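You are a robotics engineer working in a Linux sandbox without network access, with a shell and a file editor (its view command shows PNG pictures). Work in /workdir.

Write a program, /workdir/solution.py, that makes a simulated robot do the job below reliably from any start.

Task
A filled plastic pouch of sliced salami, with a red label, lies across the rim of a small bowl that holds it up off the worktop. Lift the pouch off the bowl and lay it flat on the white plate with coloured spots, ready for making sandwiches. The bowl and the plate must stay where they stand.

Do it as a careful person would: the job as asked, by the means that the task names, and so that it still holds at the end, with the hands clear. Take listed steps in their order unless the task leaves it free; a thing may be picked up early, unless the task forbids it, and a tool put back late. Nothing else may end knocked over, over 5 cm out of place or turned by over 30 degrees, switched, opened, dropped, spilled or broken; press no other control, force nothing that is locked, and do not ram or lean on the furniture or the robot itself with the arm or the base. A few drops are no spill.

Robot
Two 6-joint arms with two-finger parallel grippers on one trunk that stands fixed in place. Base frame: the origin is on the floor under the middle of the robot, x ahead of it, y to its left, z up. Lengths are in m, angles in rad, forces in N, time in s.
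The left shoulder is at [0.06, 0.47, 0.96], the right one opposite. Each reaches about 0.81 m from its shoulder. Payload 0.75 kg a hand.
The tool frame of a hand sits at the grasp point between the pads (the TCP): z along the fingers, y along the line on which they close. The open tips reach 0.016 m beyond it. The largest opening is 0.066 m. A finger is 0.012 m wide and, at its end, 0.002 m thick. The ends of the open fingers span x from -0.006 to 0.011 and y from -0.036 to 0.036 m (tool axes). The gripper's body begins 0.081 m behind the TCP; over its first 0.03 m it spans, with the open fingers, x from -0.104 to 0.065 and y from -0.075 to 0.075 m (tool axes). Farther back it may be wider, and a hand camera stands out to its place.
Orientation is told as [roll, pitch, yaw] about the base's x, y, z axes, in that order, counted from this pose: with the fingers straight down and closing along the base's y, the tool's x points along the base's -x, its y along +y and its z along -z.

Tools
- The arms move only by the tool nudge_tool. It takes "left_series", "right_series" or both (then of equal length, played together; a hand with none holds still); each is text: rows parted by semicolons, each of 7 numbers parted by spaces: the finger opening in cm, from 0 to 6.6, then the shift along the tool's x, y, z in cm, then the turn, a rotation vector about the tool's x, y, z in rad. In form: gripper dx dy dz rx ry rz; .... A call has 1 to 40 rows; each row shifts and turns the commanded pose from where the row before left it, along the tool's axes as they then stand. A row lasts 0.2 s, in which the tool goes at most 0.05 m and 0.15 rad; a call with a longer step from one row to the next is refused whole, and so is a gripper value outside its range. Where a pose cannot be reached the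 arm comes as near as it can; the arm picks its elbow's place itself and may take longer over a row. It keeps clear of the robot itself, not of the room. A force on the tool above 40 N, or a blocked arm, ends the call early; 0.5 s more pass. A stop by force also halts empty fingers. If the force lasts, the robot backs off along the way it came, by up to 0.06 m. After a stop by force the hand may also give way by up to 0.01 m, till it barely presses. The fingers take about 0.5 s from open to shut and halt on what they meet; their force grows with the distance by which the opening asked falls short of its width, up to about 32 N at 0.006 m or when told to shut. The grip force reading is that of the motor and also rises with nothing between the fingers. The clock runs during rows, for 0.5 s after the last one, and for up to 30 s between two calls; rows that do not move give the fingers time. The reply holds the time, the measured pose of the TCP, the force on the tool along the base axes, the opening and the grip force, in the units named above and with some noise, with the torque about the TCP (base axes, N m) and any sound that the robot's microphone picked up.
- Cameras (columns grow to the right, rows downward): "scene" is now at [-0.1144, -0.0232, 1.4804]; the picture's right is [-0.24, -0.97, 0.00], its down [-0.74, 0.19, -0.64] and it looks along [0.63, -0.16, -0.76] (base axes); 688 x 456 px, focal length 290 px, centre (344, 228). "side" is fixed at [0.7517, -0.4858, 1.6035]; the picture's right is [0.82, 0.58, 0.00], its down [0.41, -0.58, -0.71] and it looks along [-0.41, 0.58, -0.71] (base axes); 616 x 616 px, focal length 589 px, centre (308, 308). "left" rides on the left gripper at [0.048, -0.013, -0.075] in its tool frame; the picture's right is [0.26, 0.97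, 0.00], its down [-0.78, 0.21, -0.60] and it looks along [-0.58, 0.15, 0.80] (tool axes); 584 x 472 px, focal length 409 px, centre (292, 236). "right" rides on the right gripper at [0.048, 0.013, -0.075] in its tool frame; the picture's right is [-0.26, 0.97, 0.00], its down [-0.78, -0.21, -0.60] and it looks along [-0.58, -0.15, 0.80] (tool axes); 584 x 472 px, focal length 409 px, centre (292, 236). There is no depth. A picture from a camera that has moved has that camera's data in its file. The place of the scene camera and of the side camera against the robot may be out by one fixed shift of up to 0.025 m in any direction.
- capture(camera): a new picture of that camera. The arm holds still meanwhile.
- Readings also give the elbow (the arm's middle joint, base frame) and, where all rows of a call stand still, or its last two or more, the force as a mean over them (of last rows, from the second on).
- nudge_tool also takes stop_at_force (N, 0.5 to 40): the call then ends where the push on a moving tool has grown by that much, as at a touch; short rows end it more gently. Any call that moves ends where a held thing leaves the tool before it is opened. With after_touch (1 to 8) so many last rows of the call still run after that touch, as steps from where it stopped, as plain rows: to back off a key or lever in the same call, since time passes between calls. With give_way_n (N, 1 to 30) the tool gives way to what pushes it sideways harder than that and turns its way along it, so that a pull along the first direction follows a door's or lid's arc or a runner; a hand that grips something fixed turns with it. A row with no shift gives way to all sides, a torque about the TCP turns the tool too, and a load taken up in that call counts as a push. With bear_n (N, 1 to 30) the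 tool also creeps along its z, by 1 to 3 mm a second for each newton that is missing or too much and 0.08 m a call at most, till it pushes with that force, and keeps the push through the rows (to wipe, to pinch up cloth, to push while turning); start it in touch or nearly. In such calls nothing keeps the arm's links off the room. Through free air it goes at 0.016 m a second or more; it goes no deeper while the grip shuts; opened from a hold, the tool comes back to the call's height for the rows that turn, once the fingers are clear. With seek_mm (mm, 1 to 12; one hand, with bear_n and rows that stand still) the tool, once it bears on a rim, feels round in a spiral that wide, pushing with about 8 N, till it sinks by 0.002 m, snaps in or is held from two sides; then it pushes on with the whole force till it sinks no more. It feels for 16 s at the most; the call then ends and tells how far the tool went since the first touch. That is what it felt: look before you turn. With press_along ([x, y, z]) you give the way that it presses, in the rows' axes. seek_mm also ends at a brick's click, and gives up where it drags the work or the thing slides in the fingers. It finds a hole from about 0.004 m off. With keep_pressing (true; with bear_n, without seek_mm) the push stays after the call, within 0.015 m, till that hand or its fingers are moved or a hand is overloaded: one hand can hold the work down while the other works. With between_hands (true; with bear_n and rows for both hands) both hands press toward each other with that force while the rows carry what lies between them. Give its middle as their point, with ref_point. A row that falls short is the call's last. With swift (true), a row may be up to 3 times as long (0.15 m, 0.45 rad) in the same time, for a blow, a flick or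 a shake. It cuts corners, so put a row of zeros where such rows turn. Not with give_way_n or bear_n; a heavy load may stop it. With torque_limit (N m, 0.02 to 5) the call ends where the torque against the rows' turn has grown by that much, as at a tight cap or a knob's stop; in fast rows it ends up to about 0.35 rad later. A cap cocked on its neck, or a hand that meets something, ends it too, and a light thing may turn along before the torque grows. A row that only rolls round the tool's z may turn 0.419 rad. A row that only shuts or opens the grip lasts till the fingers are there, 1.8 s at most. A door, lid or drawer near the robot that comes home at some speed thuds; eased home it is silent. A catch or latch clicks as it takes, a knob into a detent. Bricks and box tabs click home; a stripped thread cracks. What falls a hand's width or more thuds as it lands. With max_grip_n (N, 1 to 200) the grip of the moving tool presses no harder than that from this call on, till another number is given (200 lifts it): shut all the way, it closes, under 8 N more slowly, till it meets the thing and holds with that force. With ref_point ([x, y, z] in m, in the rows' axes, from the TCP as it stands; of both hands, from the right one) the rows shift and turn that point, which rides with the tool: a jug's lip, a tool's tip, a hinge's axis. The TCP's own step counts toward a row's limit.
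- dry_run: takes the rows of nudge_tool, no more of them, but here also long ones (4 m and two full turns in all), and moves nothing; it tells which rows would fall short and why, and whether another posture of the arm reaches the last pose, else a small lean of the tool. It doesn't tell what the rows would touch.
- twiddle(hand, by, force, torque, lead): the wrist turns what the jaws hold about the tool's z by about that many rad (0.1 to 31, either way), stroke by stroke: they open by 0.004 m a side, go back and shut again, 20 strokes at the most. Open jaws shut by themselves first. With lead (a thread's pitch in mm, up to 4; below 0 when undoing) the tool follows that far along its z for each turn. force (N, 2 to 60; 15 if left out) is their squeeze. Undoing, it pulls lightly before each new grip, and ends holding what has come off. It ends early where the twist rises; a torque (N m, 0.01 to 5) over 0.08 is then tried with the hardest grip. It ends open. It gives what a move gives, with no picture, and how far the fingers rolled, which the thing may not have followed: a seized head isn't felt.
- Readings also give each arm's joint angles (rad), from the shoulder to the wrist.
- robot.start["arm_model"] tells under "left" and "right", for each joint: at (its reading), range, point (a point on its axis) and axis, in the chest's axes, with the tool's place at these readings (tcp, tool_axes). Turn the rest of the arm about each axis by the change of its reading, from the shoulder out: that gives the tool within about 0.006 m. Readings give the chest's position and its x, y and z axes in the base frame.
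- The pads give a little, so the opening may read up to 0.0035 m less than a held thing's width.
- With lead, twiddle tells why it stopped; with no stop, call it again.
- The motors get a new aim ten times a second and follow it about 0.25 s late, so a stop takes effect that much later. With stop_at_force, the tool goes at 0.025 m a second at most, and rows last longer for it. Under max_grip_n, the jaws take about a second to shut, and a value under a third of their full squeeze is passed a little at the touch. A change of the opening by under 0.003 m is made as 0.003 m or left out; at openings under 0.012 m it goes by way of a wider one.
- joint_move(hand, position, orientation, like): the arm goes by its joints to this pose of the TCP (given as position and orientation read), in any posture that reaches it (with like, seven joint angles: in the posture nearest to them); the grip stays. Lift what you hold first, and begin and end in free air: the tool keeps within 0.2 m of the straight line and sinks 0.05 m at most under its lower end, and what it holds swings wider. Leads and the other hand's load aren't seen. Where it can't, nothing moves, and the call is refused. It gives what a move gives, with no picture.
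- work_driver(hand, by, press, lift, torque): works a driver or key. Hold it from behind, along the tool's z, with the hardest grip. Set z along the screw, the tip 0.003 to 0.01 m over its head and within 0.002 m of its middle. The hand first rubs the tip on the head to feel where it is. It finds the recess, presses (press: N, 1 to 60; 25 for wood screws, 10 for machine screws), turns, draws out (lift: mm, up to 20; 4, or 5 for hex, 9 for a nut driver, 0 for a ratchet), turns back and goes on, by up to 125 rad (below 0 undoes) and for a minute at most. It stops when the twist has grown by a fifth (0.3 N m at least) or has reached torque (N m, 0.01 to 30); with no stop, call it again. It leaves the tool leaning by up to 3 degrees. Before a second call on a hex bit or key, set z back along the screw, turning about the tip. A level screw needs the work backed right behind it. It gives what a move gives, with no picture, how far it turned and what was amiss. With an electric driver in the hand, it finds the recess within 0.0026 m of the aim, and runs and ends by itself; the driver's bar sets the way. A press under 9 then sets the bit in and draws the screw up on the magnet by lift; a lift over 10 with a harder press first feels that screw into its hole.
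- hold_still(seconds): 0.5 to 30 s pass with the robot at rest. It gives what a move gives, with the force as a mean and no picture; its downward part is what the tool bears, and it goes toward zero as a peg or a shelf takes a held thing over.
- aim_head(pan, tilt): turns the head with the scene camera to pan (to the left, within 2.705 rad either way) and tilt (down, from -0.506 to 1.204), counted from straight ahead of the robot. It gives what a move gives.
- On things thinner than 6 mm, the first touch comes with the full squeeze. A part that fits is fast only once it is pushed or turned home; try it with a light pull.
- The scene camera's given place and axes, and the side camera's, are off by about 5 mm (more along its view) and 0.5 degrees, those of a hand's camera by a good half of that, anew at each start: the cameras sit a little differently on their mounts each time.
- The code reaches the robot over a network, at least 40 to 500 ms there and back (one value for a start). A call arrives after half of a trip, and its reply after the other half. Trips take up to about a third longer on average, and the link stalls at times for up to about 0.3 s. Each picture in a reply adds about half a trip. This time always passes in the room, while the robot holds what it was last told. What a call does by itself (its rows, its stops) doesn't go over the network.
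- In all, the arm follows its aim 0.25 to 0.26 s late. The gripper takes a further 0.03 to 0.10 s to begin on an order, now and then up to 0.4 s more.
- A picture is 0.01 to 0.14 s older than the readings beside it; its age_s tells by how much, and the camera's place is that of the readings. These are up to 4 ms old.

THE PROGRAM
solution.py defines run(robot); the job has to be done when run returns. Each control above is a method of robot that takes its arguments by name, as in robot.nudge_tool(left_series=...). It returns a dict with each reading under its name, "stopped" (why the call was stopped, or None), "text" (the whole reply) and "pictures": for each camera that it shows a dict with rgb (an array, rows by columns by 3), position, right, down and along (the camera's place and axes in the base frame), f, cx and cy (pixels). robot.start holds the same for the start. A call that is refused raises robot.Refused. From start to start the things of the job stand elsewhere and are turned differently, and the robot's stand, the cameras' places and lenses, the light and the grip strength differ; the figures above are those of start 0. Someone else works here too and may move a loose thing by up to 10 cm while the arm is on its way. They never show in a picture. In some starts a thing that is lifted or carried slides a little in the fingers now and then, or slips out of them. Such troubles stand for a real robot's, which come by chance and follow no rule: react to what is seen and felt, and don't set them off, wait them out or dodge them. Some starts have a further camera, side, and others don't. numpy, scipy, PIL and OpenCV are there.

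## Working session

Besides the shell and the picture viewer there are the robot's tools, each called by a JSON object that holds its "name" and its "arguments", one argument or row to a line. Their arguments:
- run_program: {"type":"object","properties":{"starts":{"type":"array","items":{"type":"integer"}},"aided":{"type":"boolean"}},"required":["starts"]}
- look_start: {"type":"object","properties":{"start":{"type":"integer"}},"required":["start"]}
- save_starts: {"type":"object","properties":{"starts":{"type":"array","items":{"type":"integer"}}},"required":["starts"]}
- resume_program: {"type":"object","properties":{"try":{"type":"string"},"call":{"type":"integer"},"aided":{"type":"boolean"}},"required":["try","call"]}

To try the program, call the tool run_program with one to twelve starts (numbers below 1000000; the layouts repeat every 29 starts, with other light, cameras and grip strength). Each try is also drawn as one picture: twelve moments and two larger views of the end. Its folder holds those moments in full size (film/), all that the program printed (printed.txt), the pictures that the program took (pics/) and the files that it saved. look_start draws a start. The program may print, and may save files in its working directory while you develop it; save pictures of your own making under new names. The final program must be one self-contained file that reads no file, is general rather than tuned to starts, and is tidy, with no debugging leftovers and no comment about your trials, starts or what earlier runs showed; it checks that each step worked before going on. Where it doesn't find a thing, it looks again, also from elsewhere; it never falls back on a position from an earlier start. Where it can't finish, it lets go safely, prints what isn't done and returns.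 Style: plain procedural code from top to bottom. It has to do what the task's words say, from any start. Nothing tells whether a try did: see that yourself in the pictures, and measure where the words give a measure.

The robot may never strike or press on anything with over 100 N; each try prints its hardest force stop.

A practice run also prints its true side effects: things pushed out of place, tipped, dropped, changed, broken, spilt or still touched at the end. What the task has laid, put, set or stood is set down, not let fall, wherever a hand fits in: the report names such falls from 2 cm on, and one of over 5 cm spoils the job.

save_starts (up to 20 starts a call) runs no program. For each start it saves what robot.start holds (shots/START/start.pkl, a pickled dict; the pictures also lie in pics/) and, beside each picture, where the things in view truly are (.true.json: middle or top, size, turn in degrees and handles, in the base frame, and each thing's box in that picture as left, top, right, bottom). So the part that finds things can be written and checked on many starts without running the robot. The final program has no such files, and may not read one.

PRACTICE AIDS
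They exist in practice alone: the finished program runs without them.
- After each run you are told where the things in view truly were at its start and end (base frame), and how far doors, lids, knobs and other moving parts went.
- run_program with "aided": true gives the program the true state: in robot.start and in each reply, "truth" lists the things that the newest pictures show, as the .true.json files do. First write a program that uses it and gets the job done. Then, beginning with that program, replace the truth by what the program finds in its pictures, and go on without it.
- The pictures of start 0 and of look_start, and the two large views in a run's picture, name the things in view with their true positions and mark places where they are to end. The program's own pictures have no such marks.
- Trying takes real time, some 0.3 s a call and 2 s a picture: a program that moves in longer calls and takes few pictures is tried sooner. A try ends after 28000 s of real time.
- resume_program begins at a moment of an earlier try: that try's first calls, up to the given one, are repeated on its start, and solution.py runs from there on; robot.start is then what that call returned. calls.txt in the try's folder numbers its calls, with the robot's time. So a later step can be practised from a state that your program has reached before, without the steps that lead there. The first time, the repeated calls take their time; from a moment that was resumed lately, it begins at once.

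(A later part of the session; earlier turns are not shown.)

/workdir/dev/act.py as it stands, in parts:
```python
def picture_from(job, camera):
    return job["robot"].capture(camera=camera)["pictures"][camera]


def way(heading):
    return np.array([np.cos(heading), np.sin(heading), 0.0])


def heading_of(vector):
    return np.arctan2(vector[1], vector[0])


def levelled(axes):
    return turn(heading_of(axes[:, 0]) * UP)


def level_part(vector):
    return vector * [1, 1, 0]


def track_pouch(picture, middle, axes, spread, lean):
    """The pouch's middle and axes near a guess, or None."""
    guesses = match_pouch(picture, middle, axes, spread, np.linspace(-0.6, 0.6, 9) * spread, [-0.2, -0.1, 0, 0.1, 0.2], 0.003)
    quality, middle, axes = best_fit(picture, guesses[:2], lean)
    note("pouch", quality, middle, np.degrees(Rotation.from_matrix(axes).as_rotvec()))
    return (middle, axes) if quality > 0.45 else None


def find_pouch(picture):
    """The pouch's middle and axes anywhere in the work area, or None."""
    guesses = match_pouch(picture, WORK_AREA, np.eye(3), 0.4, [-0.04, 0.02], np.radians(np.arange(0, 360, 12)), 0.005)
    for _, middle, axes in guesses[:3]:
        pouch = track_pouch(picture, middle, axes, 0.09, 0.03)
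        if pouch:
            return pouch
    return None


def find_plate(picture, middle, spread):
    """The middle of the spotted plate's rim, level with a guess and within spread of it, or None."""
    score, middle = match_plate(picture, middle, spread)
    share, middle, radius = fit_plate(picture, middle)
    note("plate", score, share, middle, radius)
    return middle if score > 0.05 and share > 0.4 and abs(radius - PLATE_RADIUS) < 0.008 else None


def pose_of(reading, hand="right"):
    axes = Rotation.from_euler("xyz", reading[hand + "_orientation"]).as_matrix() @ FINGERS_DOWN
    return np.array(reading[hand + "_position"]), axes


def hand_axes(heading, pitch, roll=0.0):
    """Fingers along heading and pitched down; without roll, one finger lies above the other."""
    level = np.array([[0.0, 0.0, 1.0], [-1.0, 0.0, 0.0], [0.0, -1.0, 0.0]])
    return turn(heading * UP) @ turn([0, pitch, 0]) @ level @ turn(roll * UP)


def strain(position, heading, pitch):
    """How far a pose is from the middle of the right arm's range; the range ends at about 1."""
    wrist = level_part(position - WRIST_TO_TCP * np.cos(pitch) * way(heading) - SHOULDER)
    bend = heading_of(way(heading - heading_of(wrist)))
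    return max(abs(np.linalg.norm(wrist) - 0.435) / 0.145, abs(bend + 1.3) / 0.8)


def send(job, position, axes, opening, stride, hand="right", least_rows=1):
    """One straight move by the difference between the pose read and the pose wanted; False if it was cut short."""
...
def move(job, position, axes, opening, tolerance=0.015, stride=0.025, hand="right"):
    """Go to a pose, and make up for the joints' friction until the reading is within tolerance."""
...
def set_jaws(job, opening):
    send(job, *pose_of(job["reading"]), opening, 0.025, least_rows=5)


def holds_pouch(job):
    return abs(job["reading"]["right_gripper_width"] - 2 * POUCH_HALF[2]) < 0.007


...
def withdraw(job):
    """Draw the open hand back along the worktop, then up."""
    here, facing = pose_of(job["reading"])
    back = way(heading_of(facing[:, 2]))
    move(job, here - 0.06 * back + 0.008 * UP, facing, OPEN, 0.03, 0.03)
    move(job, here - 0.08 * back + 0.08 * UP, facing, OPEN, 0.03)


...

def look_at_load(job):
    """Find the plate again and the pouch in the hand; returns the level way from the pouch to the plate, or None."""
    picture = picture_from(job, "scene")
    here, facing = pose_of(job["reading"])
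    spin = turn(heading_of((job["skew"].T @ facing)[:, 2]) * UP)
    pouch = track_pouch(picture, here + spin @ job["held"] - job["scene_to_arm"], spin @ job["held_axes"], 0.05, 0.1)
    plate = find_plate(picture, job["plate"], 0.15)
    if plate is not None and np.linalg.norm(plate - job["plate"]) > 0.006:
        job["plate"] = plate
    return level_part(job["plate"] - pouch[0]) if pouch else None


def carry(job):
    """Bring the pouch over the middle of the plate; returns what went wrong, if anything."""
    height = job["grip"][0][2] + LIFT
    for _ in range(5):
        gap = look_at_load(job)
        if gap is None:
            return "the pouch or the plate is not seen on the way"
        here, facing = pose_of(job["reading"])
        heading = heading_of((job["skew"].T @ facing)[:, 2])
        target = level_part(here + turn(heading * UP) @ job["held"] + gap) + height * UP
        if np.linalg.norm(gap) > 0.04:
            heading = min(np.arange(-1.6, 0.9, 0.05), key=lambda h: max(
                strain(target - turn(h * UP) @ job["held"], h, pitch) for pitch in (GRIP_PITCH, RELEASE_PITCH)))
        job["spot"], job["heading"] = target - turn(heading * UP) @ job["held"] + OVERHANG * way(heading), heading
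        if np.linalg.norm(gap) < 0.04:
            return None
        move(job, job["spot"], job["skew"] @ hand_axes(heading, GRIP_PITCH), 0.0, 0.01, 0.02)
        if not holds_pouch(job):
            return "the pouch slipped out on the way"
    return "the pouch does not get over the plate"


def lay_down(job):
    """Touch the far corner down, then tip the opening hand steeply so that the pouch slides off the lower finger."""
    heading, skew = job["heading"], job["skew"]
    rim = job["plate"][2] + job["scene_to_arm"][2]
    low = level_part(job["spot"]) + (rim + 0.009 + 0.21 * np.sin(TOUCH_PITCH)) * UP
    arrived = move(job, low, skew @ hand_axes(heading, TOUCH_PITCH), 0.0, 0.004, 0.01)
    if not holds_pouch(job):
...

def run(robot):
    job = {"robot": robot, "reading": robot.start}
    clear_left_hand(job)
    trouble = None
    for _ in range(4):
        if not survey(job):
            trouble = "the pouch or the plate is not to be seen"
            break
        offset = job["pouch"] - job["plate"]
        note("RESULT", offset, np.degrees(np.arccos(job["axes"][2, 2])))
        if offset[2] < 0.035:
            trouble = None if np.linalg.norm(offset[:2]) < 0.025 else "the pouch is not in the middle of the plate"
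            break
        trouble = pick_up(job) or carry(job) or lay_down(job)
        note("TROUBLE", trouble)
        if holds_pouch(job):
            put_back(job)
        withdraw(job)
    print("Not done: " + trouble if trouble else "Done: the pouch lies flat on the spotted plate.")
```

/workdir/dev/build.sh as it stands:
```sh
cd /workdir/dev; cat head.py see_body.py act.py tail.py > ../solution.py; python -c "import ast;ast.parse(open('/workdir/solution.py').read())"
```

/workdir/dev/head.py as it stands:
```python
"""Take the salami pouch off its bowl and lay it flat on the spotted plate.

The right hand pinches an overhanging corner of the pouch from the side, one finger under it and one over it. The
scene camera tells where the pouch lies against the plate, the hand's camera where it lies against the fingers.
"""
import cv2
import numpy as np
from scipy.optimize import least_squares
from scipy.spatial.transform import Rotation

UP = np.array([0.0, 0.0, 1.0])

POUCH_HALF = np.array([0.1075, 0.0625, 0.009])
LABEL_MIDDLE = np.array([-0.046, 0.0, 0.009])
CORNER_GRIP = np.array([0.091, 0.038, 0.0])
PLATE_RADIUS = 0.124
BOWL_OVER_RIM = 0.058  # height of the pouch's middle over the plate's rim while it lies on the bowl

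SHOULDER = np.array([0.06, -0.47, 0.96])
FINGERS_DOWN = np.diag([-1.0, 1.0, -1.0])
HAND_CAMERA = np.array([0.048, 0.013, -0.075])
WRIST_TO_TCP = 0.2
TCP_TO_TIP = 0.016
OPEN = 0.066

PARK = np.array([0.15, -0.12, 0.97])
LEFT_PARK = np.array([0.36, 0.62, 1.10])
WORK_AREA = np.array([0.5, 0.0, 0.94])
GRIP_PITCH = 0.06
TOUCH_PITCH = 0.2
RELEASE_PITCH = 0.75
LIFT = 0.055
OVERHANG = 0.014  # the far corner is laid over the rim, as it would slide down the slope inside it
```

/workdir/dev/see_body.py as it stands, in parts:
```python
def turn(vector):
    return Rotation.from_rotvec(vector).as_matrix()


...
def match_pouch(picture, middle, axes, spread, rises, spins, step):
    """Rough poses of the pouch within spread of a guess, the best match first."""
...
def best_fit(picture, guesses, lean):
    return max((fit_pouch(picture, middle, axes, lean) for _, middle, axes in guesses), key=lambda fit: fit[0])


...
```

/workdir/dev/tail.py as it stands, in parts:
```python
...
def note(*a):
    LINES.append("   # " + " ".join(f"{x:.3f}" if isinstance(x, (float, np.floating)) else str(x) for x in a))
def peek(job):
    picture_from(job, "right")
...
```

View /workdir/view/m.png

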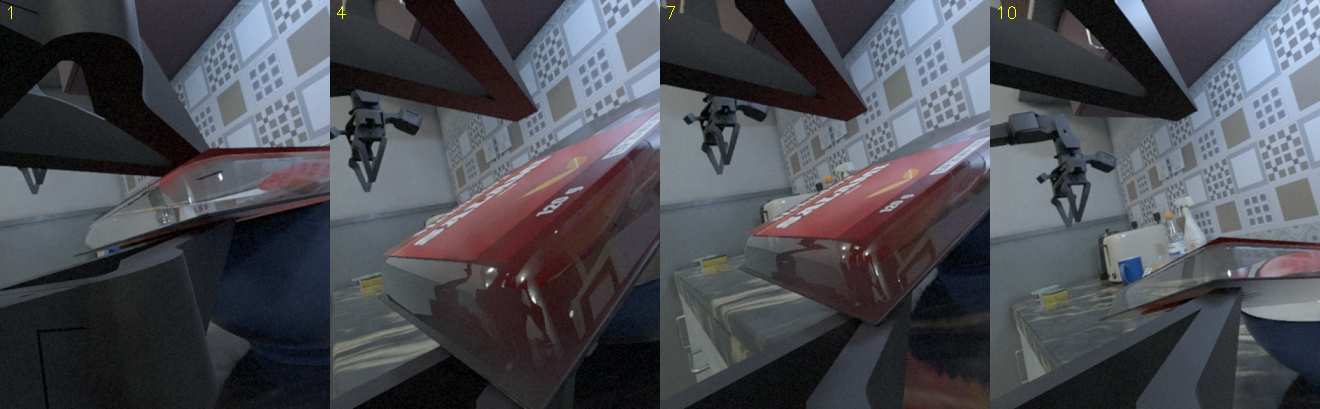

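```bash
cd /workdir/dev; python - <<'E'
h=open('head.py').read()
h=h.replace("RELEASE_PITCH = 0.75","RELEASE_PITCH = 0.48").replace("OVERHANG = 0.014","OVERHANG = 0.016")
open('head.py','w').write(h)
s=open('act.py').read()
a=s.index("def track_pouch"); b=s.index("def find_pouch")
s=s[:a]+'''def track_pouch(picture, middle, axes, spread, lean):
    """The pouch's middle and axes near a guess, or None."""
    guesses = match_pouch(picture, middle, axes, spread, np.linspace(-0.6, 0.6, 9) * spread, [-0.2, -0.1, 0, 0.1, 0.2], 0.003)
    quality, middle, axes = best_fit(picture, [(0, middle, axes)] + guesses[:2], lean)
    note("pouch", quality, middle, np.degrees(Rotation.from_matrix(axes).as_rotvec()))
    return (middle, axes) if quality > 0.5 else None


'''+s[b:]
a=s.index("def look_at_load"); b=s.index("def run(")
s=s[:a]+'''def look_at_load(job):
    """Find the plate again, and how the pouch sits in the hand; what the arm hides is taken as unchanged."""
    picture = picture_from(job, "scene")
    here, facing = pose_of(job["reading"])
    spin = turn(heading_of((job["skew"].T @ facing)[:, 2]) * UP)
    pouch = track_pouch(picture, here + spin @ job["held"] - job["scene_to_arm"], spin @ job["held_axes"], 0.04, 0.1)
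    if pouch:
        job["held"] = spin.T @ level_part(pouch[0] + job["scene_to_arm"] - here)
        job["held_axes"] = spin.T @ levelled(pouch[1])
    plate = find_plate(picture, job["plate"], 0.15)
    if plate is not None and np.linalg.norm(plate - job["plate"]) > 0.006:
        job["plate"] = plate


def carry(job):
    """Bring the pouch over the middle of the plate; returns what went wrong, if anything."""
    heading = None
    for _ in range(4):
        look_at_load(job)
        target = level_part(job["plate"] + job["scene_to_arm"]) + (job["grip"][0][2] + LIFT) * UP
        if heading is None or np.linalg.norm(target - job["target"]) > 0.03:
            heading = min(np.arange(-1.6, 0.9, 0.05), key=lambda h: max(
                strain(target - turn(h * UP) @ job["held"], h, pitch) for pitch in (GRIP_PITCH, RELEASE_PITCH)))
        job["target"], job["heading"] = target, heading
        job["spot"] = target - turn(heading * UP) @ job["held"] + OVERHANG * way(heading)
        if np.linalg.norm(job["spot"] - pose_of(job["reading"])[0]) < 0.04:
            return None
        move(job, job["spot"], job["skew"] @ hand_axes(heading, GRIP_PITCH), 0.0, 0.01, 0.02)
        if not holds_pouch(job):
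            return "the pouch slipped out on the way"
    return "the pouch does not get over the plate"


def lay_down(job):
    """Touch the far corner down, open the hand about the pouch's edge, and let that edge slide off the lower finger."""
    heading, skew = job["heading"], job["skew"]
    rim = job["plate"][2] + job["scene_to_arm"][2]
    low = level_part(job["spot"]) + (rim + 0.009 + 0.21 * np.sin(TOUCH_PITCH)) * UP
    arrived = move(job, low, skew @ hand_axes(heading, TOUCH_PITCH), 0.0, 0.004, 0.01)
    if not holds_pouch(job):
        return "the pouch slipped out over the plate"
    if not arrived:
        return "the pouch does not get down to the plate"
    peek(job)
    edge = low + hand_axes(heading, TOUCH_PITCH) @ [0, POUCH_HALF[2], -0.018]
    for pitch, opening, sink in ((0.28, 0.034, 0.005), (0.38, 0.044, 0.01), (RELEASE_PITCH, 0.052, 0.014)):
        tipped = hand_axes(heading, pitch)
        low = edge - sink * UP - tipped @ [0, opening / 2, -0.018]
        move(job, low, skew @ tipped, opening, 0.007, 0.008)
    peek(job)
    for back in (0.02, 0.05):
        move(job, low - back * way(heading), skew @ tipped, opening, 0.008, 0.01)
        peek(job)
    return None


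def put_back(job):
    """Return the held pouch to where it was taken from, with the lower finger well outside the bowl's rim."""
    grip, facing = job["grip"]
    grip = grip - 0.012 * way(heading_of(facing[:, 2]))
    move(job, grip + LIFT * UP, facing, 0.0, 0.008, 0.02)
    move(job, grip, facing, 0.0, 0.004, 0.01)
    set_jaws(job, OPEN)


'''+s[b:]
s=s.replace('''    move(job, here - 0.06 * back + 0.008 * UP, facing, OPEN, 0.03, 0.03)
    move(job, here - 0.08 * back + 0.08 * UP, facing, OPEN, 0.03)
''','''    move(job, here - 0.06 * back + 0.01 * UP, facing, OPEN, 0.03)
    move(job, here - 0.07 * back + 0.08 * UP, facing, OPEN, 0.03)
''')
open('act.py','w').write(s)
E
sh build.sh
```

```text
(no output)
```

{"name": "run_program", "arguments": {
  "starts": [0,4,11,7],
  "aided": true
}}

```text
start 0: the program ran to its end; ended at 60 s after 37 calls; force stops 0; side effects: none; picture: runs/011_start0/film.png
truly, at the start (base frame, m): sliced meat pack middle [0.5, 0.13, 0.967], turned 0.0 degrees; spotted plate middle [0.495, -0.118, 0.899], turned -89.0 degrees; cereal bowl middle [0.5, 0.13, 0.924], turned -90.0 degrees; sandwich pack cover middle [0.706, 0.735, 0.939], turned -96.0 degrees; mug middle [0.67, 0.865, 0.937], turned -140.0 degrees; sandwich pack cover middle [0.701, 0.624, 0.939], turned -82.0 degrees; ham sandwich middle [0.71, 0.735, 0.916]; cheese sandwich middle [0.705, 0.624, 0.915]; sandwich pack middle [0.71, 0.735, 0.894], turned -96.0 degrees; sandwich pack middle [0.705, 0.625, 0.894], turned -82.0 degrees
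truly, at the end (base frame, m): sliced meat pack middle [0.506, -0.124, 0.916], turned -33.0 degrees; spotted plate middle [0.495, -0.118, 0.899], turned -89.0 degrees; sandwich pack cover middle [0.706, 0.735, 0.939], turned -96.0 degrees; mug middle [0.67, 0.865, 0.937], turned -140.0 degrees; sandwich pack cover middle [0.701, 0.624, 0.939], turned -82.0 degrees; ham sandwich middle [0.71, 0.735, 0.916]; cereal bowl middle [0.5, 0.13, 0.924], turned -90.0 degrees; cheese sandwich middle [0.705, 0.624, 0.915]; sandwich pack middle [0.71, 0.735, 0.894], turned -96.0 degrees; sandwich pack middle [0.705, 0.625, 0.894], turned -82.0 degrees
Done: the pouch lies flat on the spotted plate.

start 4: the program ran to its end; ended at 52 s after 38 calls; force stops 0; side effects: none; picture: runs/011_start4/film.png
truly, at the start (base frame, m): sliced meat pack middle [0.45, 0.03, 0.967], turned 0.0 degrees; spotted plate middle [0.435, -0.389, 0.899], turned 161.0 degrees; sandwich pack cover middle [0.651, 0.524, 0.939], turned -82.0 degrees; cheese sandwich middle [0.654, 0.525, 0.915]; sandwich pack middle [0.655, 0.525, 0.894], turned -82.0 degrees; sandwich pack cover middle [0.656, 0.635, 0.939], turned -96.0 degrees; ham sandwich middle [0.66, 0.635, 0.916]; sandwich pack middle [0.66, 0.635, 0.894], turned -96.0 degrees; side plate middle [0.7, 0.35, 0.9], turned -90.0 degrees; microwave door middle [0.625, -0.652, 1.043], turned to 0.0 degrees (shut 0.0, open 98.0); cereal bowl middle [0.45, 0.03, 0.924], turned -90.0 degrees; mug middle [0.62, 0.765, 0.937], turned -140.0 degrees
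truly, at the end (base frame, m): sliced meat pack middle [0.447, -0.412, 0.914], turned -64.0 degrees; spotted plate middle [0.435, -0.389, 0.899], turned 161.0 degrees; sandwich pack cover middle [0.651, 0.524, 0.939], turned -82.0 degrees; cheese sandwich middle [0.654, 0.525, 0.915]; cereal bowl middle [0.45, 0.03, 0.924], turned -90.0 degrees; sandwich pack middle [0.655, 0.525, 0.894], turned -82.0 degrees; sandwich pack cover middle [0.656, 0.635, 0.939], turned -96.0 degrees; ham sandwich middle [0.66, 0.635, 0.916]; sandwich pack middle [0.66, 0.635, 0.894], turned -96.0 degrees; side plate middle [0.7, 0.35, 0.9], turned -90.0 degrees; mug middle [0.62, 0.765, 0.937], turned -140.0 degrees
truly, parts that move: microwave door turns from 0 (shut) to 98 (open) degrees: 0 at the start, 0 to 0 on the way, 0 at the end
Not done: the pouch is not in the middle of the plate

start 11: the program ran to its end; ended at 53 s after 39 calls; force stops 0; side effects: none; picture: runs/011_start11/film.png
truly, at the start (base frame, m): sliced meat pack middle [0.4, 0.13, 0.967], turned 0.0 degrees; spotted plate middle [0.367, -0.146, 0.899], turned 74.0 degrees; cereal bowl middle [0.4, 0.13, 0.924], turned -90.0 degrees
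truly, at the end (base frame, m): sliced meat pack middle [0.386, -0.154, 0.915], turned -29.0 degrees; spotted plate middle [0.367, -0.146, 0.899], turned 74.0 degrees; sandwich pack cover middle [0.601, 0.624, 0.939], turned -82.0 degrees; cheese sandwich middle [0.604, 0.625, 0.915]; sandwich pack middle [0.605, 0.625, 0.894], turned -82.0 degrees; sandwich pack cover middle [0.606, 0.735, 0.939], turned -96.0 degrees; ham sandwich middle [0.61, 0.735, 0.916]; sandwich pack middle [0.61, 0.735, 0.894], turned -96.0 degrees; cereal bowl middle [0.4, 0.13, 0.924], turned -90.0 degrees; mug middle [0.57, 0.865, 0.937], turned -140.0 degrees; side plate middle [0.65, 0.45, 0.9], turned -90.0 degrees; lid middle [0.75, 0.83, 1.1], turned -90.0 degrees
Done: the pouch lies flat on the spotted plate.

start 7: the program ran to its end; ended at 59 s after 37 calls; force stops 0; side effects: none; picture: runs/011_start7/film.png
truly, at the start (base frame, m): sliced meat pack middle [0.45, 0.08, 0.967], turned 0.0 degrees; spotted plate middle [0.401, -0.307, 0.899], turned 4.0 degrees; sandwich pack cover middle [0.651, 0.574, 0.939], turned -82.0 degrees; sandwich pack cover middle [0.656, 0.685, 0.939], turned -96.0 degrees; cheese sandwich middle [0.655, 0.574, 0.915]; ham sandwich middle [0.66, 0.685, 0.916]; microwave door middle [0.625, -0.602, 1.043], turned to 0.0 degrees (shut 0.0, open 98.0); sandwich pack middle [0.655, 0.575, 0.894], turned -82.0 degrees; sandwich pack middle [0.66, 0.685, 0.894], turned -96.0 degrees; mug middle [0.62, 0.815, 0.937], turned -140.0 degrees; side plate middle [0.7, 0.4, 0.9], turned -90.0 degrees; top drawer middle [0.497, 0.73, 0.643], slid to 0.0 (shut 0.0, open 0.38); lid middle [0.8, 0.78, 1.1], turned -90.0 degrees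; still water bottle middle [0.8, 0.78, 0.996], turned -90.0 degrees
truly, at the end (base frame, m): sliced meat pack middle [0.409, -0.319, 0.916], turned -53.0 degrees; spotted plate middle [0.401, -0.307, 0.899], turned 4.0 degrees; sandwich pack cover middle [0.651, 0.574, 0.939], turned -82.0 degrees; sandwich pack cover middle [0.656, 0.685, 0.939], turned -96.0 degrees; cheese sandwich middle [0.655, 0.574, 0.915]; ham sandwich middle [0.66, 0.685, 0.916]; sandwich pack middle [0.655, 0.575, 0.894], turned -82.0 degrees; sandwich pack middle [0.66, 0.685, 0.894], turned -96.0 degrees; mug middle [0.62, 0.815, 0.937], turned -140.0 degrees; cereal bowl middle [0.45, 0.08, 0.924], turned -90.0 degrees; side plate middle [0.7, 0.4, 0.9], turned -90.0 degrees; top drawer middle [0.497, 0.73, 0.643], slid to 0.0 (shut 0.0, open 0.38); lid middle [0.8, 0.78, 1.1], turned -90.0 degrees; toaster browning dial middle [0.632, 0.99, 0.928], turned to 100.0 degrees (shut 0.0, open 250.0); still water bottle middle [0.8, 0.78, 0.996], turned -90.0 degrees
truly, parts that move: microwave door turns from 0 (shut) to 98 (open) degrees: 0 at the start, 0 to 0 on the way, 0 at the end; top drawer slides from 0 (shut) to 380 (open) mm: 0 at the start, 0 to 0 on the way, 0 at the end; toaster browning dial turns from 0 (shut) to 250 (open) degrees: 100 at the start, 100 to 100 on the way, 100 at the end
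Done: the pouch lies flat on the spotted plate.
```

```bash
cd /workdir/runs; for s in 0 4 11 7; do echo == $s; grep -E "lay_down|RESULT|look_at_load" 011_start$s/log.txt | tail -n +2 | sed -e 's/lay_down:[0-9]*//; s/ captu//; s/ nudge//; s/ PL .*//' | cut -c1-120; done
```

```text
== 0
18 scene look_at_load:392<carry:408 TRUE [0.501, 0.13, 1.026] y0.0 t2 [1.012, 1.04]
20 scene look_at_load:392<carry:408 TRUE [0.508, -0.127, 1.032] y-33.0 t4 [1.015, 1.048]
21   t40.8 [ 0.397 -0.092  0.981] h-4 p8.3 w17.3 Fz2.6 
22   t42.0 [ 0.396 -0.087  0.965] h-3 p9.4 w17.3 Fz2.7 
23 right  TRUE [0.503, -0.122, 0.94] y-34.0 t11 [0.908, 0.972]
24   t44.4 [ 0.395 -0.081  0.951] h-3 p14.8 w34.6 Fz-7.9 
25   t45.9 [ 0.397 -0.083  0.963] h-3 p14.4 w34.6 Fz-8.6 
26   t47.3 [ 0.401 -0.086  0.964] h-3 p19.0 w44.2 Fz-8.9 
27   t49.1 [ 0.404 -0.086  0.961] h-3 p25.4 w50.2 Fz-9.5 
28 right  TRUE [0.506, -0.12, 0.931] y-35.0 t7 [0.907, 0.955]
29   t51.0 [ 0.388 -0.08   0.965] h-3 p25.5 w50.2 Fz-5.4 
30 right  TRUE [0.504, -0.12, 0.93] y-35.0 t6 [0.908, 0.952]
31   t53.1 [ 0.355 -0.08   0.962] h-3 p24.9 w50.2 Fz-5.1 
32 right  TRUE [0.506, -0.124, 0.916] y-33.0 t1 [0.905, 0.927]
   # RESULT [ 0.013 -0.006  0.009] 2.826
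== 4
19 scene look_at_load:392<carry:408 TRUE [0.449, 0.031, 1.022] y1.0 t3 [1.007, 1.037]
21 scene look_at_load:392<carry:408 TRUE [0.445, -0.388, 1.018] y-69.0 t6 [0.996, 1.04]
22   t36.2 [ 0.383 -0.331  0.965] h-47 p13.8 w17.2 Fz4.1 
23   t37.1 [ 0.383 -0.331  0.955] h-47 p13.6 w17.5 Fz6.1 
24 right  TRUE [0.443, -0.393, 0.94] y-69.0 t11 [0.907, 0.972]
25   t38.8 [ 0.382 -0.33   0.942] h-47 p17.9 w34.3 Fz-9.3 
26   t39.8 [ 0.384 -0.333  0.952] h-47 p18.6 w34.3 Fz-9.3 
27   t41.0 [ 0.385 -0.333  0.951] h-47 p23.7 w43.7 Fz-10.2 
28   t42.9 [ 0.389 -0.335  0.949] h-47 p30.3 w53.0 Fz-10.0 
29 right  TRUE [0.452, -0.408, 0.927] y-67.0 t5 [0.906, 0.947]
30   t44.1 [ 0.375 -0.322  0.951] h-46 p29.9 w52.6 Fz-8.0 
31 right  TRUE [0.447, -0.412, 0.914] y-64.0 t3 [0.9, 0.928]
32   t45.6 [ 0.355 -0.298  0.956] h-46 p30.0 w52.6 Fz1.0 
33 right  TRUE [0.447, -0.412, 0.914] y-64.0 t3 [0.9, 0.928]
   # RESULT [ 0.013 -0.024  0.006] 2.931
== 11
20 scene look_at_load:392<carry:408 TRUE [0.4, 0.129, 1.023] y0.0 t3 [1.007, 1.038]
23 scene look_at_load:392<carry:408 TRUE [0.384, -0.155, 1.03] y-32.0 t3 [1.013, 1.047]
24   t40.0 [ 0.269 -0.124  0.959] h-7 p14.1 w17.3 Fz3.5 
25   t40.8 [ 0.271 -0.124  0.951] h-7 p14.7 w17.3 Fz3.7 
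26 right  TRUE [0.383, -0.147, 0.941] y-32.0 t12 [0.906, 0.975]
27   t42.0 [ 0.275 -0.126  0.944] h-7 p18.4 w34.5 Fz-8.5 
28   t43.0 [ 0.274 -0.127  0.953] h-7 p18.9 w34.5 Fz-7.7 
29   t44.3 [ 0.276 -0.127  0.95 ] h-7 p24.7 w43.9 Fz-9.3 
30   t46.2 [ 0.279 -0.126  0.948] h-7 p30.6 w53.1 Fz-9.1 
31 right  TRUE [0.389, -0.149, 0.93] y-31.0 t7 [0.906, 0.953]
32   t47.2 [ 0.261 -0.121  0.949] h-6 p30.5 w53.1 Fz-7.5 
33 right  TRUE [0.385, -0.149, 0.928] y-30.0 t6 [0.907, 0.949]
34   t48.7 [ 0.23  -0.12   0.951] h-7 p30.5 w53.0 Fz-5.8 
35 right  TRUE [0.386, -0.154, 0.915] y-29.0 t2 [0.902, 0.928]
   # RESULT [ 0.02  -0.008  0.008] 3.157
== 7
19 scene look_at_load:392<carry:408 TRUE [0.45, 0.084, 1.031] y0.0 t3 [1.014, 1.047]
21 scene look_at_load:392<carry:408 TRUE [0.396, -0.31, 1.029] y-53.0 t7 [1.007, 1.052]
22   t41.4 [ 0.319 -0.248  0.983] h-25 p10.7 w17.3 Fz4.3 
23   t42.5 [ 0.32  -0.246  0.97 ] h-25 p10.9 w17.3 Fz3.0 
24 right  TRUE [0.409, -0.315, 0.944] y-54.0 t13 [0.907, 0.981]
25   t44.4 [ 0.321 -0.245  0.965] h-24 p14.5 w34.6 Fz-8.3 
26   t45.6 [ 0.322 -0.247  0.972] h-25 p15.3 w34.6 Fz-8.0 
27   t47.6 [ 0.324 -0.246  0.97 ] h-25 p21.2 w44.8 Fz-8.9 
28   t49.2 [ 0.327 -0.248  0.969] h-23 p26.9 w51.8 Fz-9.6 
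29 right  TRUE [0.411, -0.314, 0.936] y-54.0 t9 [0.907, 0.964]
30   t51.0 [ 0.311 -0.239  0.972] h-23 p26.8 w51.8 Fz-4.2 
31 right  TRUE [0.409, -0.312, 0.934] y-55.0 t8 [0.907, 0.961]
32   t53.0 [ 0.283 -0.223  0.97 ] h-23 p26.6 w51.8 Fz0.5 
33 right  TRUE [0.409, -0.319, 0.916] y-53.0 t1 [0.904, 0.927]
   # RESULT [ 0.012 -0.015  0.005] 2.324
```

```bash
cd /workdir/dev; python - <<'E'
h=open('head.py').read()
h=h.replace("OVERHANG = 0.016","OVERHANG = 0.013")
open('head.py','w').write(h)
s=open('act.py').read()
a=s.index("    for pitch, opening, sink in"); b=s.index("    peek(job)\n    for back")
s=s[:a]+'''    for pitch, opening, back, sink in ((0.27, 0.034, 0.002, -0.004), (0.36, 0.044, 0.005, 0.01), (RELEASE_PITCH, 0.052, 0.007, 0.015)):
        tipped = hand_axes(heading, pitch)
        low = edge - back * way(heading) - sink * UP - tipped @ [0, opening / 2, -0.018]
        send(job, low, skew @ tipped, opening, 0.005)
        peek(job)
'''+s[b+len("    peek(job)\n"):]
s=s.replace("for back in (0.02, 0.05):","for back in (0.02, 0.045):")
open('act.py','w').write(s)
h=open('head.py').read().replace("RELEASE_PITCH = 0.48","RELEASE_PITCH = 0.45"); open('head.py','w').write(h)
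E
sh build.sh
cat > summ.py <<'E'
import sys,re,pickle,numpy as np
for d in sys.argv[1:]:
    L=open(d+'/log.txt').read().split('\n'); out=[]
    hs=None
    for l in L:
        m=re.search(r' h(-?\d+) p',l)
        if m: hs=np.radians(float(m.group(1)))
        m=re.search(r'TRUE \[(.*?)\] y(\S+) t(\d+) \[(.*?),.*PL \[(.*?)\]',l)
        if m and ('lay_down' in l or 'survey' in l):
            c=np.array(eval(m.group(1))); p=np.array(eval(m.group(5))); e=(c[:2]-p)*1000
            if 'lay_down' in l: h=hs
            if np.linalg.norm(e)<100: out.append('(%+.0f %+.0f z%.0f t%s)'%(e@[np.cos(h),np.sin(h)],e@[-np.sin(h),np.cos(h)],(c[2]-.916)*1000,m.group(3)))
        if 'TROUBLE' in l and 'None' not in l or 'heard' in l or 'reach' in l: out.append('\n    '+l.strip()[:150]+'\n   ')
    print(d.split('/')[-1],*out)
E
```

```text
(no output)
```

{"name": "run_program", "arguments": {
  "starts": [1,2,3,4,5,6,8,9,10,12],
  "aided": true
}}

```text
start 1: the program ran to its end; ended at 55 s after 38 calls; force stops 0; side effects: none; picture: runs/012_start1/film.png
truly, at the start (base frame, m): sliced meat pack middle [0.5, 0.03, 0.967], turned 0.0 degrees; spotted plate middle [0.508, -0.261, 0.899], turned 73.0 degrees; cereal bowl middle [0.5, 0.03, 0.924], turned -90.0 degrees; mug middle [0.67, 0.765, 0.937], turned -140.0 degrees; sandwich pack cover middle [0.706, 0.635, 0.939], turned -96.0 degrees; ham sandwich middle [0.71, 0.635, 0.916]; sandwich pack middle [0.71, 0.635, 0.894], turned -96.0 degrees; sandwich pack cover middle [0.701, 0.524, 0.939], turned -82.0 degrees; cheese sandwich middle [0.705, 0.524, 0.915]; sandwich pack middle [0.705, 0.525, 0.894], turned -82.0 degrees; top drawer middle [0.547, 0.68, 0.643], slid to 0.0 (shut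 0.0, open 0.38)
truly, at the end (base frame, m): sliced meat pack middle [0.466, -0.243, 0.915], turned -53.0 degrees; spotted plate middle [0.508, -0.261, 0.899], turned 73.0 degrees; mug middle [0.67, 0.765, 0.937], turned -140.0 degrees; sandwich pack cover middle [0.706, 0.635, 0.939], turned -96.0 degrees; ham sandwich middle [0.71, 0.635, 0.916]; sandwich pack middle [0.71, 0.635, 0.894], turned -96.0 degrees; sandwich pack cover middle [0.701, 0.524, 0.939], turned -82.0 degrees; cheese sandwich middle [0.705, 0.524, 0.915]; sandwich pack middle [0.705, 0.525, 0.894], turned -82.0 degrees; cereal bowl middle [0.5, 0.03, 0.924], turned -90.0 degrees; toaster browning dial middle [0.682, 0.94, 0.928], turned to 100.0 degrees (shut 0.0, open 250.0); top drawer middle [0.547, 0.68, 0.643], slid to 0.0 (shut 0.0, open 0.38)
truly, parts that move: top drawer slides from 0 (shut) to 380 (open) mm: 0 at the start, 0 to 0 on the way, 0 at the end; toaster browning dial turns from 0 (shut) to 250 (open) degrees: 100 at the start, 100 to 100 on the way, 100 at the end
Not done: the pouch is not in the middle of the plate

start 2: the program ran to its end; ended at 53 s after 37 calls; force stops 0; side effects: none; picture: runs/012_start2/film.png
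truly, at the start (base frame, m): sliced meat pack middle [0.4, 0.08, 0.967], turned 0.0 degrees; spotted plate middle [0.505, -0.208, 0.899], turned -152.0 degrees; sandwich pack cover middle [0.606, 0.685, 0.939], turned -96.0 degrees; ham sandwich middle [0.61, 0.685, 0.916]; sandwich pack cover middle [0.601, 0.574, 0.939], turned -82.0 degrees; mug middle [0.57, 0.815, 0.937], turned -140.0 degrees; cheese sandwich middle [0.604, 0.575, 0.915]; sandwich pack middle [0.61, 0.685, 0.894], turned -96.0 degrees; sandwich pack middle [0.605, 0.575, 0.894], turned -82.0 degrees; cereal bowl middle [0.4, 0.08, 0.924], turned -90.0 degrees; toaster browning dial middle [0.582, 0.99, 0.928], turned to 100.0 degrees (shut 0.0, open 250.0); still water bottle middle [0.75, 0.78, 0.996], turned -90.0 degrees; side plate middle [0.65, 0.4, 0.9], turned -90.0 degrees; tumbler middle [0.77, 0.66, 0.936], turned -90.0 degrees; microwave door middle [0.575, -0.602, 1.043], turned to 0.0 degrees (shut 0.0, open 98.0)
truly, at the end (base frame, m): sliced meat pack middle [0.524, -0.225, 0.914], turned -42.0 degrees; spotted plate middle [0.505, -0.208, 0.899], turned -152.0 degrees; sandwich pack cover middle [0.606, 0.685, 0.939], turned -96.0 degrees; ham sandwich middle [0.61, 0.685, 0.916]; sandwich pack cover middle [0.601, 0.574, 0.939], turned -82.0 degrees; mug middle [0.57, 0.815, 0.937], turned -140.0 degrees; cheese sandwich middle [0.604, 0.575, 0.915]; sandwich pack middle [0.61, 0.685, 0.894], turned -96.0 degrees; sandwich pack middle [0.605, 0.575, 0.894], turned -82.0 degrees; cereal bowl middle [0.4, 0.08, 0.924], turned -90.0 degrees; lid middle [0.75, 0.78, 1.1], turned -90.0 degrees; toaster browning dial middle [0.582, 0.99, 0.928], turned to 100.0 degrees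 (shut 0.0, open 250.0); still water bottle middle [0.75, 0.78, 0.996], turned -90.0 degrees; top drawer middle [0.447, 0.73, 0.643], slid to 0.0 (shut 0.0, open 0.38); side plate middle [0.65, 0.4, 0.9], turned -90.0 degrees; tumbler middle [0.77, 0.66, 0.936], turned -90.0 degrees
truly, parts that move: toaster browning dial turns from 0 (shut) to 250 (open) degrees: 100 at the start, 100 to 100 on the way, 100 at the end; microwave door turns from 0 (shut) to 98 (open) degrees: 0 at the start, 0 to 0 on the way, 0 at the end; top drawer slides from 0 (shut) to 380 (open) mm: 0 at the start, 0 to 0 on the way, 0 at the end
Done: the pouch lies flat on the spotted plate.

start 3: the program ran to its end; ended at 59 s after 40 calls; force stops 0; side effects: none; picture: runs/012_start3/film.png
truly, at the start (base frame, m): sliced meat pack middle [0.45, 0.03, 0.967], turned 0.0 degrees; spotted plate middle [0.408, -0.295, 0.899], turned 102.0 degrees; sandwich pack cover middle [0.656, 0.635, 0.939], turned -96.0 degrees; ham sandwich middle [0.66, 0.635, 0.916]; mug middle [0.62, 0.765, 0.937], turned -140.0 degrees; sandwich pack cover middle [0.651, 0.524, 0.939], turned -82.0 degrees; sandwich pack middle [0.66, 0.635, 0.894], turned -96.0 degrees; cheese sandwich middle [0.655, 0.524, 0.915]; sandwich pack middle [0.655, 0.525, 0.894], turned -82.0 degrees; cereal bowl middle [0.45, 0.03, 0.924], turned -90.0 degrees; toaster browning dial middle [0.632, 0.94, 0.928], turned to 100.0 degrees (shut 0.0, open 250.0); top drawer middle [0.497, 0.68, 0.643], slid to 0.0 (shut 0.0, open 0.38); still water bottle middle [0.8, 0.73, 0.996], turned -90.0 degrees; side plate middle [0.7, 0.35, 0.9], turned -90.0 degrees
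truly, at the end (base frame, m): sliced meat pack middle [0.417, -0.307, 0.915], turned -51.0 degrees; spotted plate middle [0.408, -0.295, 0.899], turned 102.0 degrees; sandwich pack cover middle [0.656, 0.635, 0.939], turned -96.0 degrees; ham sandwich middle [0.66, 0.635, 0.916]; mug middle [0.62, 0.765, 0.937], turned -140.0 degrees; sandwich pack cover middle [0.651, 0.524, 0.939], turned -82.0 degrees; sandwich pack middle [0.66, 0.635, 0.894], turned -96.0 degrees; cheese sandwich middle [0.655, 0.524, 0.915]; sandwich pack middle [0.655, 0.525, 0.894], turned -82.0 degrees; cereal bowl middle [0.45, 0.03, 0.924], turned -90.0 degrees; toaster browning dial middle [0.632, 0.94, 0.928], turned to 100.0 degrees (shut 0.0, open 250.0); top drawer middle [0.497, 0.68, 0.643], slid to 0.0 (shut 0.0, open 0.38); lid middle [0.8, 0.73, 1.1], turned -90.0 degrees; still water bottle middle [0.8, 0.73, 0.996], turned -90.0 degrees; side plate middle [0.7, 0.35, 0.9], turned -90.0 degrees
truly, parts that move: toaster browning dial turns from 0 (shut) to 250 (open) degrees: 100 at the start, 100 to 100 on the way, 100 at the end; top drawer slides from 0 (shut) to 380 (open) mm: 0 at the start, 0 to 0 on the way, 0 at the end
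Done: the pouch lies flat on the spotted plate.

start 4: the program ran to its end; ended at 51 s after 39 calls; force stops 0; side effects: none; picture: runs/012_start4/film.png
truly, at the start (base frame, m): sliced meat pack middle [0.45, 0.03, 0.967], turned 0.0 degrees; spotted plate middle [0.435, -0.389, 0.899], turned 161.0 degrees; sandwich pack cover middle [0.651, 0.524, 0.939], turned -82.0 degrees; cheese sandwich middle [0.654, 0.525, 0.915]; sandwich pack middle [0.655, 0.525, 0.894], turned -82.0 degrees; sandwich pack cover middle [0.656, 0.635, 0.939], turned -96.0 degrees; ham sandwich middle [0.66, 0.635, 0.916]; sandwich pack middle [0.66, 0.635, 0.894], turned -96.0 degrees; side plate middle [0.7, 0.35, 0.9], turned -90.0 degrees; microwave door middle [0.625, -0.652, 1.043], turned to 0.0 degrees (shut 0.0, open 98.0); cereal bowl middle [0.45, 0.03, 0.924], turned -90.0 degrees; mug middle [0.62, 0.765, 0.937], turned -140.0 degrees
truly, at the end (base frame, m): sliced meat pack middle [0.44, -0.402, 0.916], turned -69.0 degrees; spotted plate middle [0.435, -0.389, 0.899], turned 161.0 degrees; sandwich pack cover middle [0.651, 0.524, 0.939], turned -82.0 degrees; cheese sandwich middle [0.654, 0.525, 0.915]; cereal bowl middle [0.45, 0.03, 0.924], turned -90.0 degrees; sandwich pack middle [0.655, 0.525, 0.894], turned -82.0 degrees; sandwich pack cover middle [0.656, 0.635, 0.939], turned -96.0 degrees; ham sandwich middle [0.66, 0.635, 0.916]; sandwich pack middle [0.66, 0.635, 0.894], turned -96.0 degrees; side plate middle [0.7, 0.35, 0.9], turned -90.0 degrees; mug middle [0.62, 0.765, 0.937], turned -140.0 degrees
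truly, parts that move: microwave door turns from 0 (shut) to 98 (open) degrees: 0 at the start, 0 to 0 on the way, 0 at the end
Done: the pouch lies flat on the spotted plate.

start 5: the program ran to its end; ended at 50 s after 39 calls; force stops 0; side effects: none; picture: runs/012_start5/film.png
truly, at the start (base frame, m): sliced meat pack middle [0.45, 0.08, 0.967], turned 0.0 degrees; spotted plate middle [0.522, -0.19, 0.899], turned 151.0 degrees; cereal bowl middle [0.45, 0.08, 0.924], turned -90.0 degrees; sandwich pack cover middle [0.656, 0.685, 0.939], turned -96.0 degrees; mug middle [0.62, 0.815, 0.937], turned -140.0 degrees; ham sandwich middle [0.66, 0.685, 0.916]; sandwich pack cover middle [0.651, 0.574, 0.939], turned -82.0 degrees; sandwich pack middle [0.66, 0.685, 0.894], turned -96.0 degrees; cheese sandwich middle [0.655, 0.574, 0.915]; sandwich pack middle [0.655, 0.575, 0.894], turned -82.0 degrees; top drawer middle [0.497, 0.73, 0.643], slid to 0.0 (shut 0.0, open 0.38)
truly, at the end (base frame, m): sliced meat pack middle [0.477, -0.177, 0.914], turned -39.0 degrees; spotted plate middle [0.522, -0.19, 0.899], turned 151.0 degrees; sandwich pack cover middle [0.656, 0.685, 0.939], turned -96.0 degrees; mug middle [0.62, 0.815, 0.937], turned -140.0 degrees; ham sandwich middle [0.66, 0.685, 0.916]; sandwich pack cover middle [0.651, 0.574, 0.939], turned -82.0 degrees; sandwich pack middle [0.66, 0.685, 0.894], turned -96.0 degrees; cheese sandwich middle [0.655, 0.574, 0.915]; sandwich pack middle [0.655, 0.575, 0.894], turned -82.0 degrees; cereal bowl middle [0.45, 0.08, 0.924], turned -90.0 degrees; toaster browning dial middle [0.632, 0.99, 0.928], turned to 100.0 degrees (shut 0.0, open 250.0); top drawer middle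 [0.497, 0.73, 0.643], slid to 0.0 (shut 0.0, open 0.38)
truly, parts that move: top drawer slides from 0 (shut) to 380 (open) mm: 0 at the start, 0 to 0 on the way, 0 at the end; toaster browning dial turns from 0 (shut) to 250 (open) degrees: 100 at the start, 100 to 100 on the way, 100 at the end
Not done: the pouch is not in the middle of the plate

start 6: the program ran to its end; ended at 57 s after 37 calls; force stops 0; side effects: none; picture: runs/012_start6/film.png
truly, at the start (base frame, m): sliced meat pack middle [0.45, 0.08, 0.967], turned 0.0 degrees; spotted plate middle [0.424, -0.17, 0.899], turned -107.0 degrees; mug middle [0.62, 0.815, 0.937], turned -140.0 degrees; sandwich pack cover middle [0.656, 0.685, 0.939], turned -96.0 degrees; ham sandwich middle [0.66, 0.685, 0.916]; sandwich pack cover middle [0.651, 0.574, 0.939], turned -82.0 degrees; sandwich pack middle [0.66, 0.685, 0.894], turned -96.0 degrees; cheese sandwich middle [0.655, 0.574, 0.915]; sandwich pack middle [0.655, 0.575, 0.894], turned -82.0 degrees; cereal bowl middle [0.45, 0.08, 0.924], turned -90.0 degrees; toaster browning dial middle [0.632, 0.99, 0.928], turned to 100.0 degrees (shut 0.0, open 250.0); top drawer middle [0.497, 0.73, 0.643], slid to 0.0 (shut 0.0, open 0.38)
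truly, at the end (base frame, m): sliced meat pack middle [0.381, -0.164, 0.915], turned -35.0 degrees; spotted plate middle [0.425, -0.171, 0.899], turned -106.0 degrees; mug middle [0.62, 0.815, 0.937], turned -140.0 degrees; sandwich pack cover middle [0.656, 0.685, 0.939], turned -96.0 degrees; ham sandwich middle [0.66, 0.685, 0.916]; sandwich pack cover middle [0.651, 0.574, 0.939], turned -82.0 degrees; sandwich pack middle [0.66, 0.685, 0.894], turned -96.0 degrees; cheese sandwich middle [0.655, 0.574, 0.915]; cereal bowl middle [0.45, 0.08, 0.924], turned -90.0 degrees; sandwich pack middle [0.655, 0.575, 0.894], turned -82.0 degrees; toaster browning dial middle [0.632, 0.99, 0.928], turned to 100.0 degrees (shut 0.0, open 250.0); top drawer middle [0.497, 0.73, 0.643], slid to 0.0 (shut 0.0, open 0.38)
truly, parts that move: toaster browning dial turns from 0 (shut) to 250 (open) degrees: 100 at the start, 100 to 100 on the way, 100 at the end; top drawer slides from 0 (shut) to 380 (open) mm: 0 at the start, 0 to 0 on the way, 0 at the end
Not done: the pouch is not in the middle of the plate

start 8: the program ran to its end; ended at 55 s after 38 calls; force stops 0; side effects: none; picture: runs/012_start8/film.png
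truly, at the start (base frame, m): sliced meat pack middle [0.5, 0.08, 0.967], turned 0.0 degrees; spotted plate middle [0.47, -0.307, 0.899], turned -61.0 degrees; sandwich pack cover middle [0.706, 0.685, 0.939], turned -96.0 degrees; sandwich pack cover middle [0.701, 0.574, 0.939], turned -82.0 degrees; ham sandwich middle [0.71, 0.685, 0.916]; cheese sandwich middle [0.705, 0.574, 0.915]; mug middle [0.67, 0.815, 0.937], turned -140.0 degrees; sandwich pack middle [0.71, 0.685, 0.894], turned -96.0 degrees; sandwich pack middle [0.705, 0.575, 0.894], turned -82.0 degrees; cereal bowl middle [0.5, 0.08, 0.924], turned -90.0 degrees
truly, at the end (base frame, m): sliced meat pack middle [0.477, -0.32, 0.916], turned -55.0 degrees; spotted plate middle [0.47, -0.307, 0.899], turned -61.0 degrees; sandwich pack cover middle [0.706, 0.685, 0.939], turned -96.0 degrees; sandwich pack cover middle [0.701, 0.574, 0.939], turned -82.0 degrees; ham sandwich middle [0.71, 0.685, 0.916]; cheese sandwich middle [0.705, 0.574, 0.915]; mug middle [0.67, 0.815, 0.937], turned -140.0 degrees; sandwich pack middle [0.71, 0.685, 0.894], turned -96.0 degrees; sandwich pack middle [0.705, 0.575, 0.894], turned -82.0 degrees; cereal bowl middle [0.5, 0.08, 0.924], turned -90.0 degrees
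truly, parts that move: microwave door turns from 0 (shut) to 98 (open) degrees: 0 at the start, 0 to 0 on the way, 0 at the end
Done: the pouch lies flat on the spotted plate.

start 9: the program ran to its end; ended at 57 s after 41 calls; force stops 0; side effects: none; picture: runs/012_start9/film.png
truly, at the start (base frame, m): sliced meat pack middle [0.45, 0.03, 0.967], turned 0.0 degrees; spotted plate middle [0.507, -0.213, 0.899], turned -170.0 degrees; cereal bowl middle [0.45, 0.03, 0.924], turned -90.0 degrees; mug middle [0.62, 0.765, 0.937], turned -140.0 degrees; sandwich pack cover middle [0.656, 0.635, 0.939], turned -96.0 degrees; ham sandwich middle [0.66, 0.635, 0.916]; sandwich pack middle [0.66, 0.635, 0.894], turned -96.0 degrees; sandwich pack cover middle [0.651, 0.524, 0.939], turned -82.0 degrees; cheese sandwich middle [0.655, 0.524, 0.915]; sandwich pack middle [0.655, 0.525, 0.894], turned -82.0 degrees; top drawer middle [0.497, 0.68, 0.643], slid to 0.0 (shut 0.0, open 0.38); still water bottle middle [0.8, 0.73, 0.996], turned -90.0 degrees
truly, at the end (base frame, m): sliced meat pack middle [0.515, -0.221, 0.916], turned -41.0 degrees; spotted plate middle [0.507, -0.213, 0.899], turned -170.0 degrees; mug middle [0.62, 0.765, 0.937], turned -140.0 degrees; sandwich pack cover middle [0.656, 0.635, 0.939], turned -96.0 degrees; ham sandwich middle [0.66, 0.635, 0.916]; sandwich pack middle [0.66, 0.635, 0.894], turned -96.0 degrees; cereal bowl middle [0.45, 0.03, 0.924], turned -90.0 degrees; sandwich pack cover middle [0.651, 0.524, 0.939], turned -82.0 degrees; cheese sandwich middle [0.655, 0.524, 0.915]; sandwich pack middle [0.655, 0.525, 0.894], turned -82.0 degrees; toaster browning dial middle [0.632, 0.94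, 0.928], turned to 100.0 degrees (shut 0.0, open 250.0); top drawer middle [0.497, 0.68, 0.643], slid to 0.0 (shut 0.0, open 0.38); lid middle [0.8, 0.73, 1.1], turned -90.0 degrees; still water bottle middle [0.8, 0.73, 0.996], turned -90.0 degrees
truly, parts that move: top drawer slides from 0 (shut) to 380 (open) mm: 0 at the start, 0 to 0 on the way, 0 at the end; toaster browning dial turns from 0 (shut) to 250 (open) degrees: 100 at the start, 100 to 100 on the way, 100 at the end
Done: the pouch lies flat on the spotted plate.

start 10: the program ran to its end; ended at 51 s after 39 calls; force stops 0; side effects: none; picture: runs/012_start10/film.png
truly, at the start (base frame, m): sliced meat pack middle [0.45, 0.08, 0.967], turned 0.0 degrees; spotted plate middle [0.418, -0.23, 0.899], turned 27.0 degrees; sandwich pack cover middle [0.656, 0.685, 0.939], turned -96.0 degrees; ham sandwich middle [0.66, 0.685, 0.916]; sandwich pack cover middle [0.651, 0.574, 0.939], turned -82.0 degrees; mug middle [0.62, 0.815, 0.937], turned -140.0 degrees; cheese sandwich middle [0.655, 0.574, 0.915]; sandwich pack middle [0.66, 0.685, 0.894], turned -96.0 degrees; cereal bowl middle [0.45, 0.08, 0.924], turned -90.0 degrees; sandwich pack middle [0.655, 0.575, 0.894], turned -82.0 degrees
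truly, at the end (base frame, m): sliced meat pack middle [0.428, -0.24, 0.916], turned -44.0 degrees; spotted plate middle [0.418, -0.23, 0.899], turned 27.0 degrees; sandwich pack cover middle [0.656, 0.685, 0.939], turned -96.0 degrees; ham sandwich middle [0.66, 0.685, 0.916]; sandwich pack cover middle [0.651, 0.574, 0.939], turned -82.0 degrees; mug middle [0.62, 0.815, 0.937], turned -140.0 degrees; cheese sandwich middle [0.655, 0.574, 0.915]; sandwich pack middle [0.66, 0.685, 0.894], turned -96.0 degrees; sandwich pack middle [0.655, 0.575, 0.894], turned -82.0 degrees; cereal bowl middle [0.45, 0.08, 0.924], turned -90.0 degrees; toaster browning dial middle [0.632, 0.99, 0.928], turned to 100.0 degrees (shut 0.0, open 250.0); lid middle [0.8, 0.78, 1.1], turned -90.0 degrees
truly, parts that move: toaster browning dial turns from 0 (shut) to 250 (open) degrees: 100 at the start, 100 to 100 on the way, 100 at the end
Done: the pouch lies flat on the spotted plate.

start 12: the program ran to its end; ended at 65 s after 38 calls; force stops 0; side effects: none; picture: runs/012_start12/film.png
truly, at the start (base frame, m): sliced meat pack middle [0.5, 0.08, 0.967], turned 0.0 degrees; spotted plate middle [0.462, -0.321, 0.899], turned 178.0 degrees; sandwich pack cover middle [0.706, 0.685, 0.939], turned -96.0 degrees; sandwich pack cover middle [0.701, 0.574, 0.939], turned -82.0 degrees; ham sandwich middle [0.71, 0.685, 0.916]; cheese sandwich middle [0.704, 0.575, 0.915]; mug middle [0.67, 0.815, 0.937], turned -140.0 degrees; sandwich pack middle [0.71, 0.685, 0.894], turned -96.0 degrees; sandwich pack middle [0.705, 0.575, 0.894], turned -82.0 degrees; cereal bowl middle [0.5, 0.08, 0.924], turned -90.0 degrees
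truly, at the end (base frame, m): sliced meat pack middle [0.433, -0.304, 0.915], turned -56.0 degrees; spotted plate middle [0.462, -0.321, 0.899], turned 177.0 degrees; sandwich pack cover middle [0.706, 0.685, 0.939], turned -96.0 degrees; sandwich pack cover middle [0.701, 0.574, 0.939], turned -82.0 degrees; ham sandwich middle [0.71, 0.685, 0.916]; cheese sandwich middle [0.704, 0.575, 0.915]; mug middle [0.67, 0.815, 0.937], turned -140.0 degrees; sandwich pack middle [0.71, 0.685, 0.894], turned -96.0 degrees; sandwich pack middle [0.705, 0.575, 0.894], turned -82.0 degrees; cereal bowl middle [0.5, 0.08, 0.924], turned -90.0 degrees
truly, parts that move: microwave door turns from 0 (shut) to 98 (open) degrees: 0 at the start, 0 to 0 on the way, 0 at the end
Not done: the pouch is not in the middle of the plate
```

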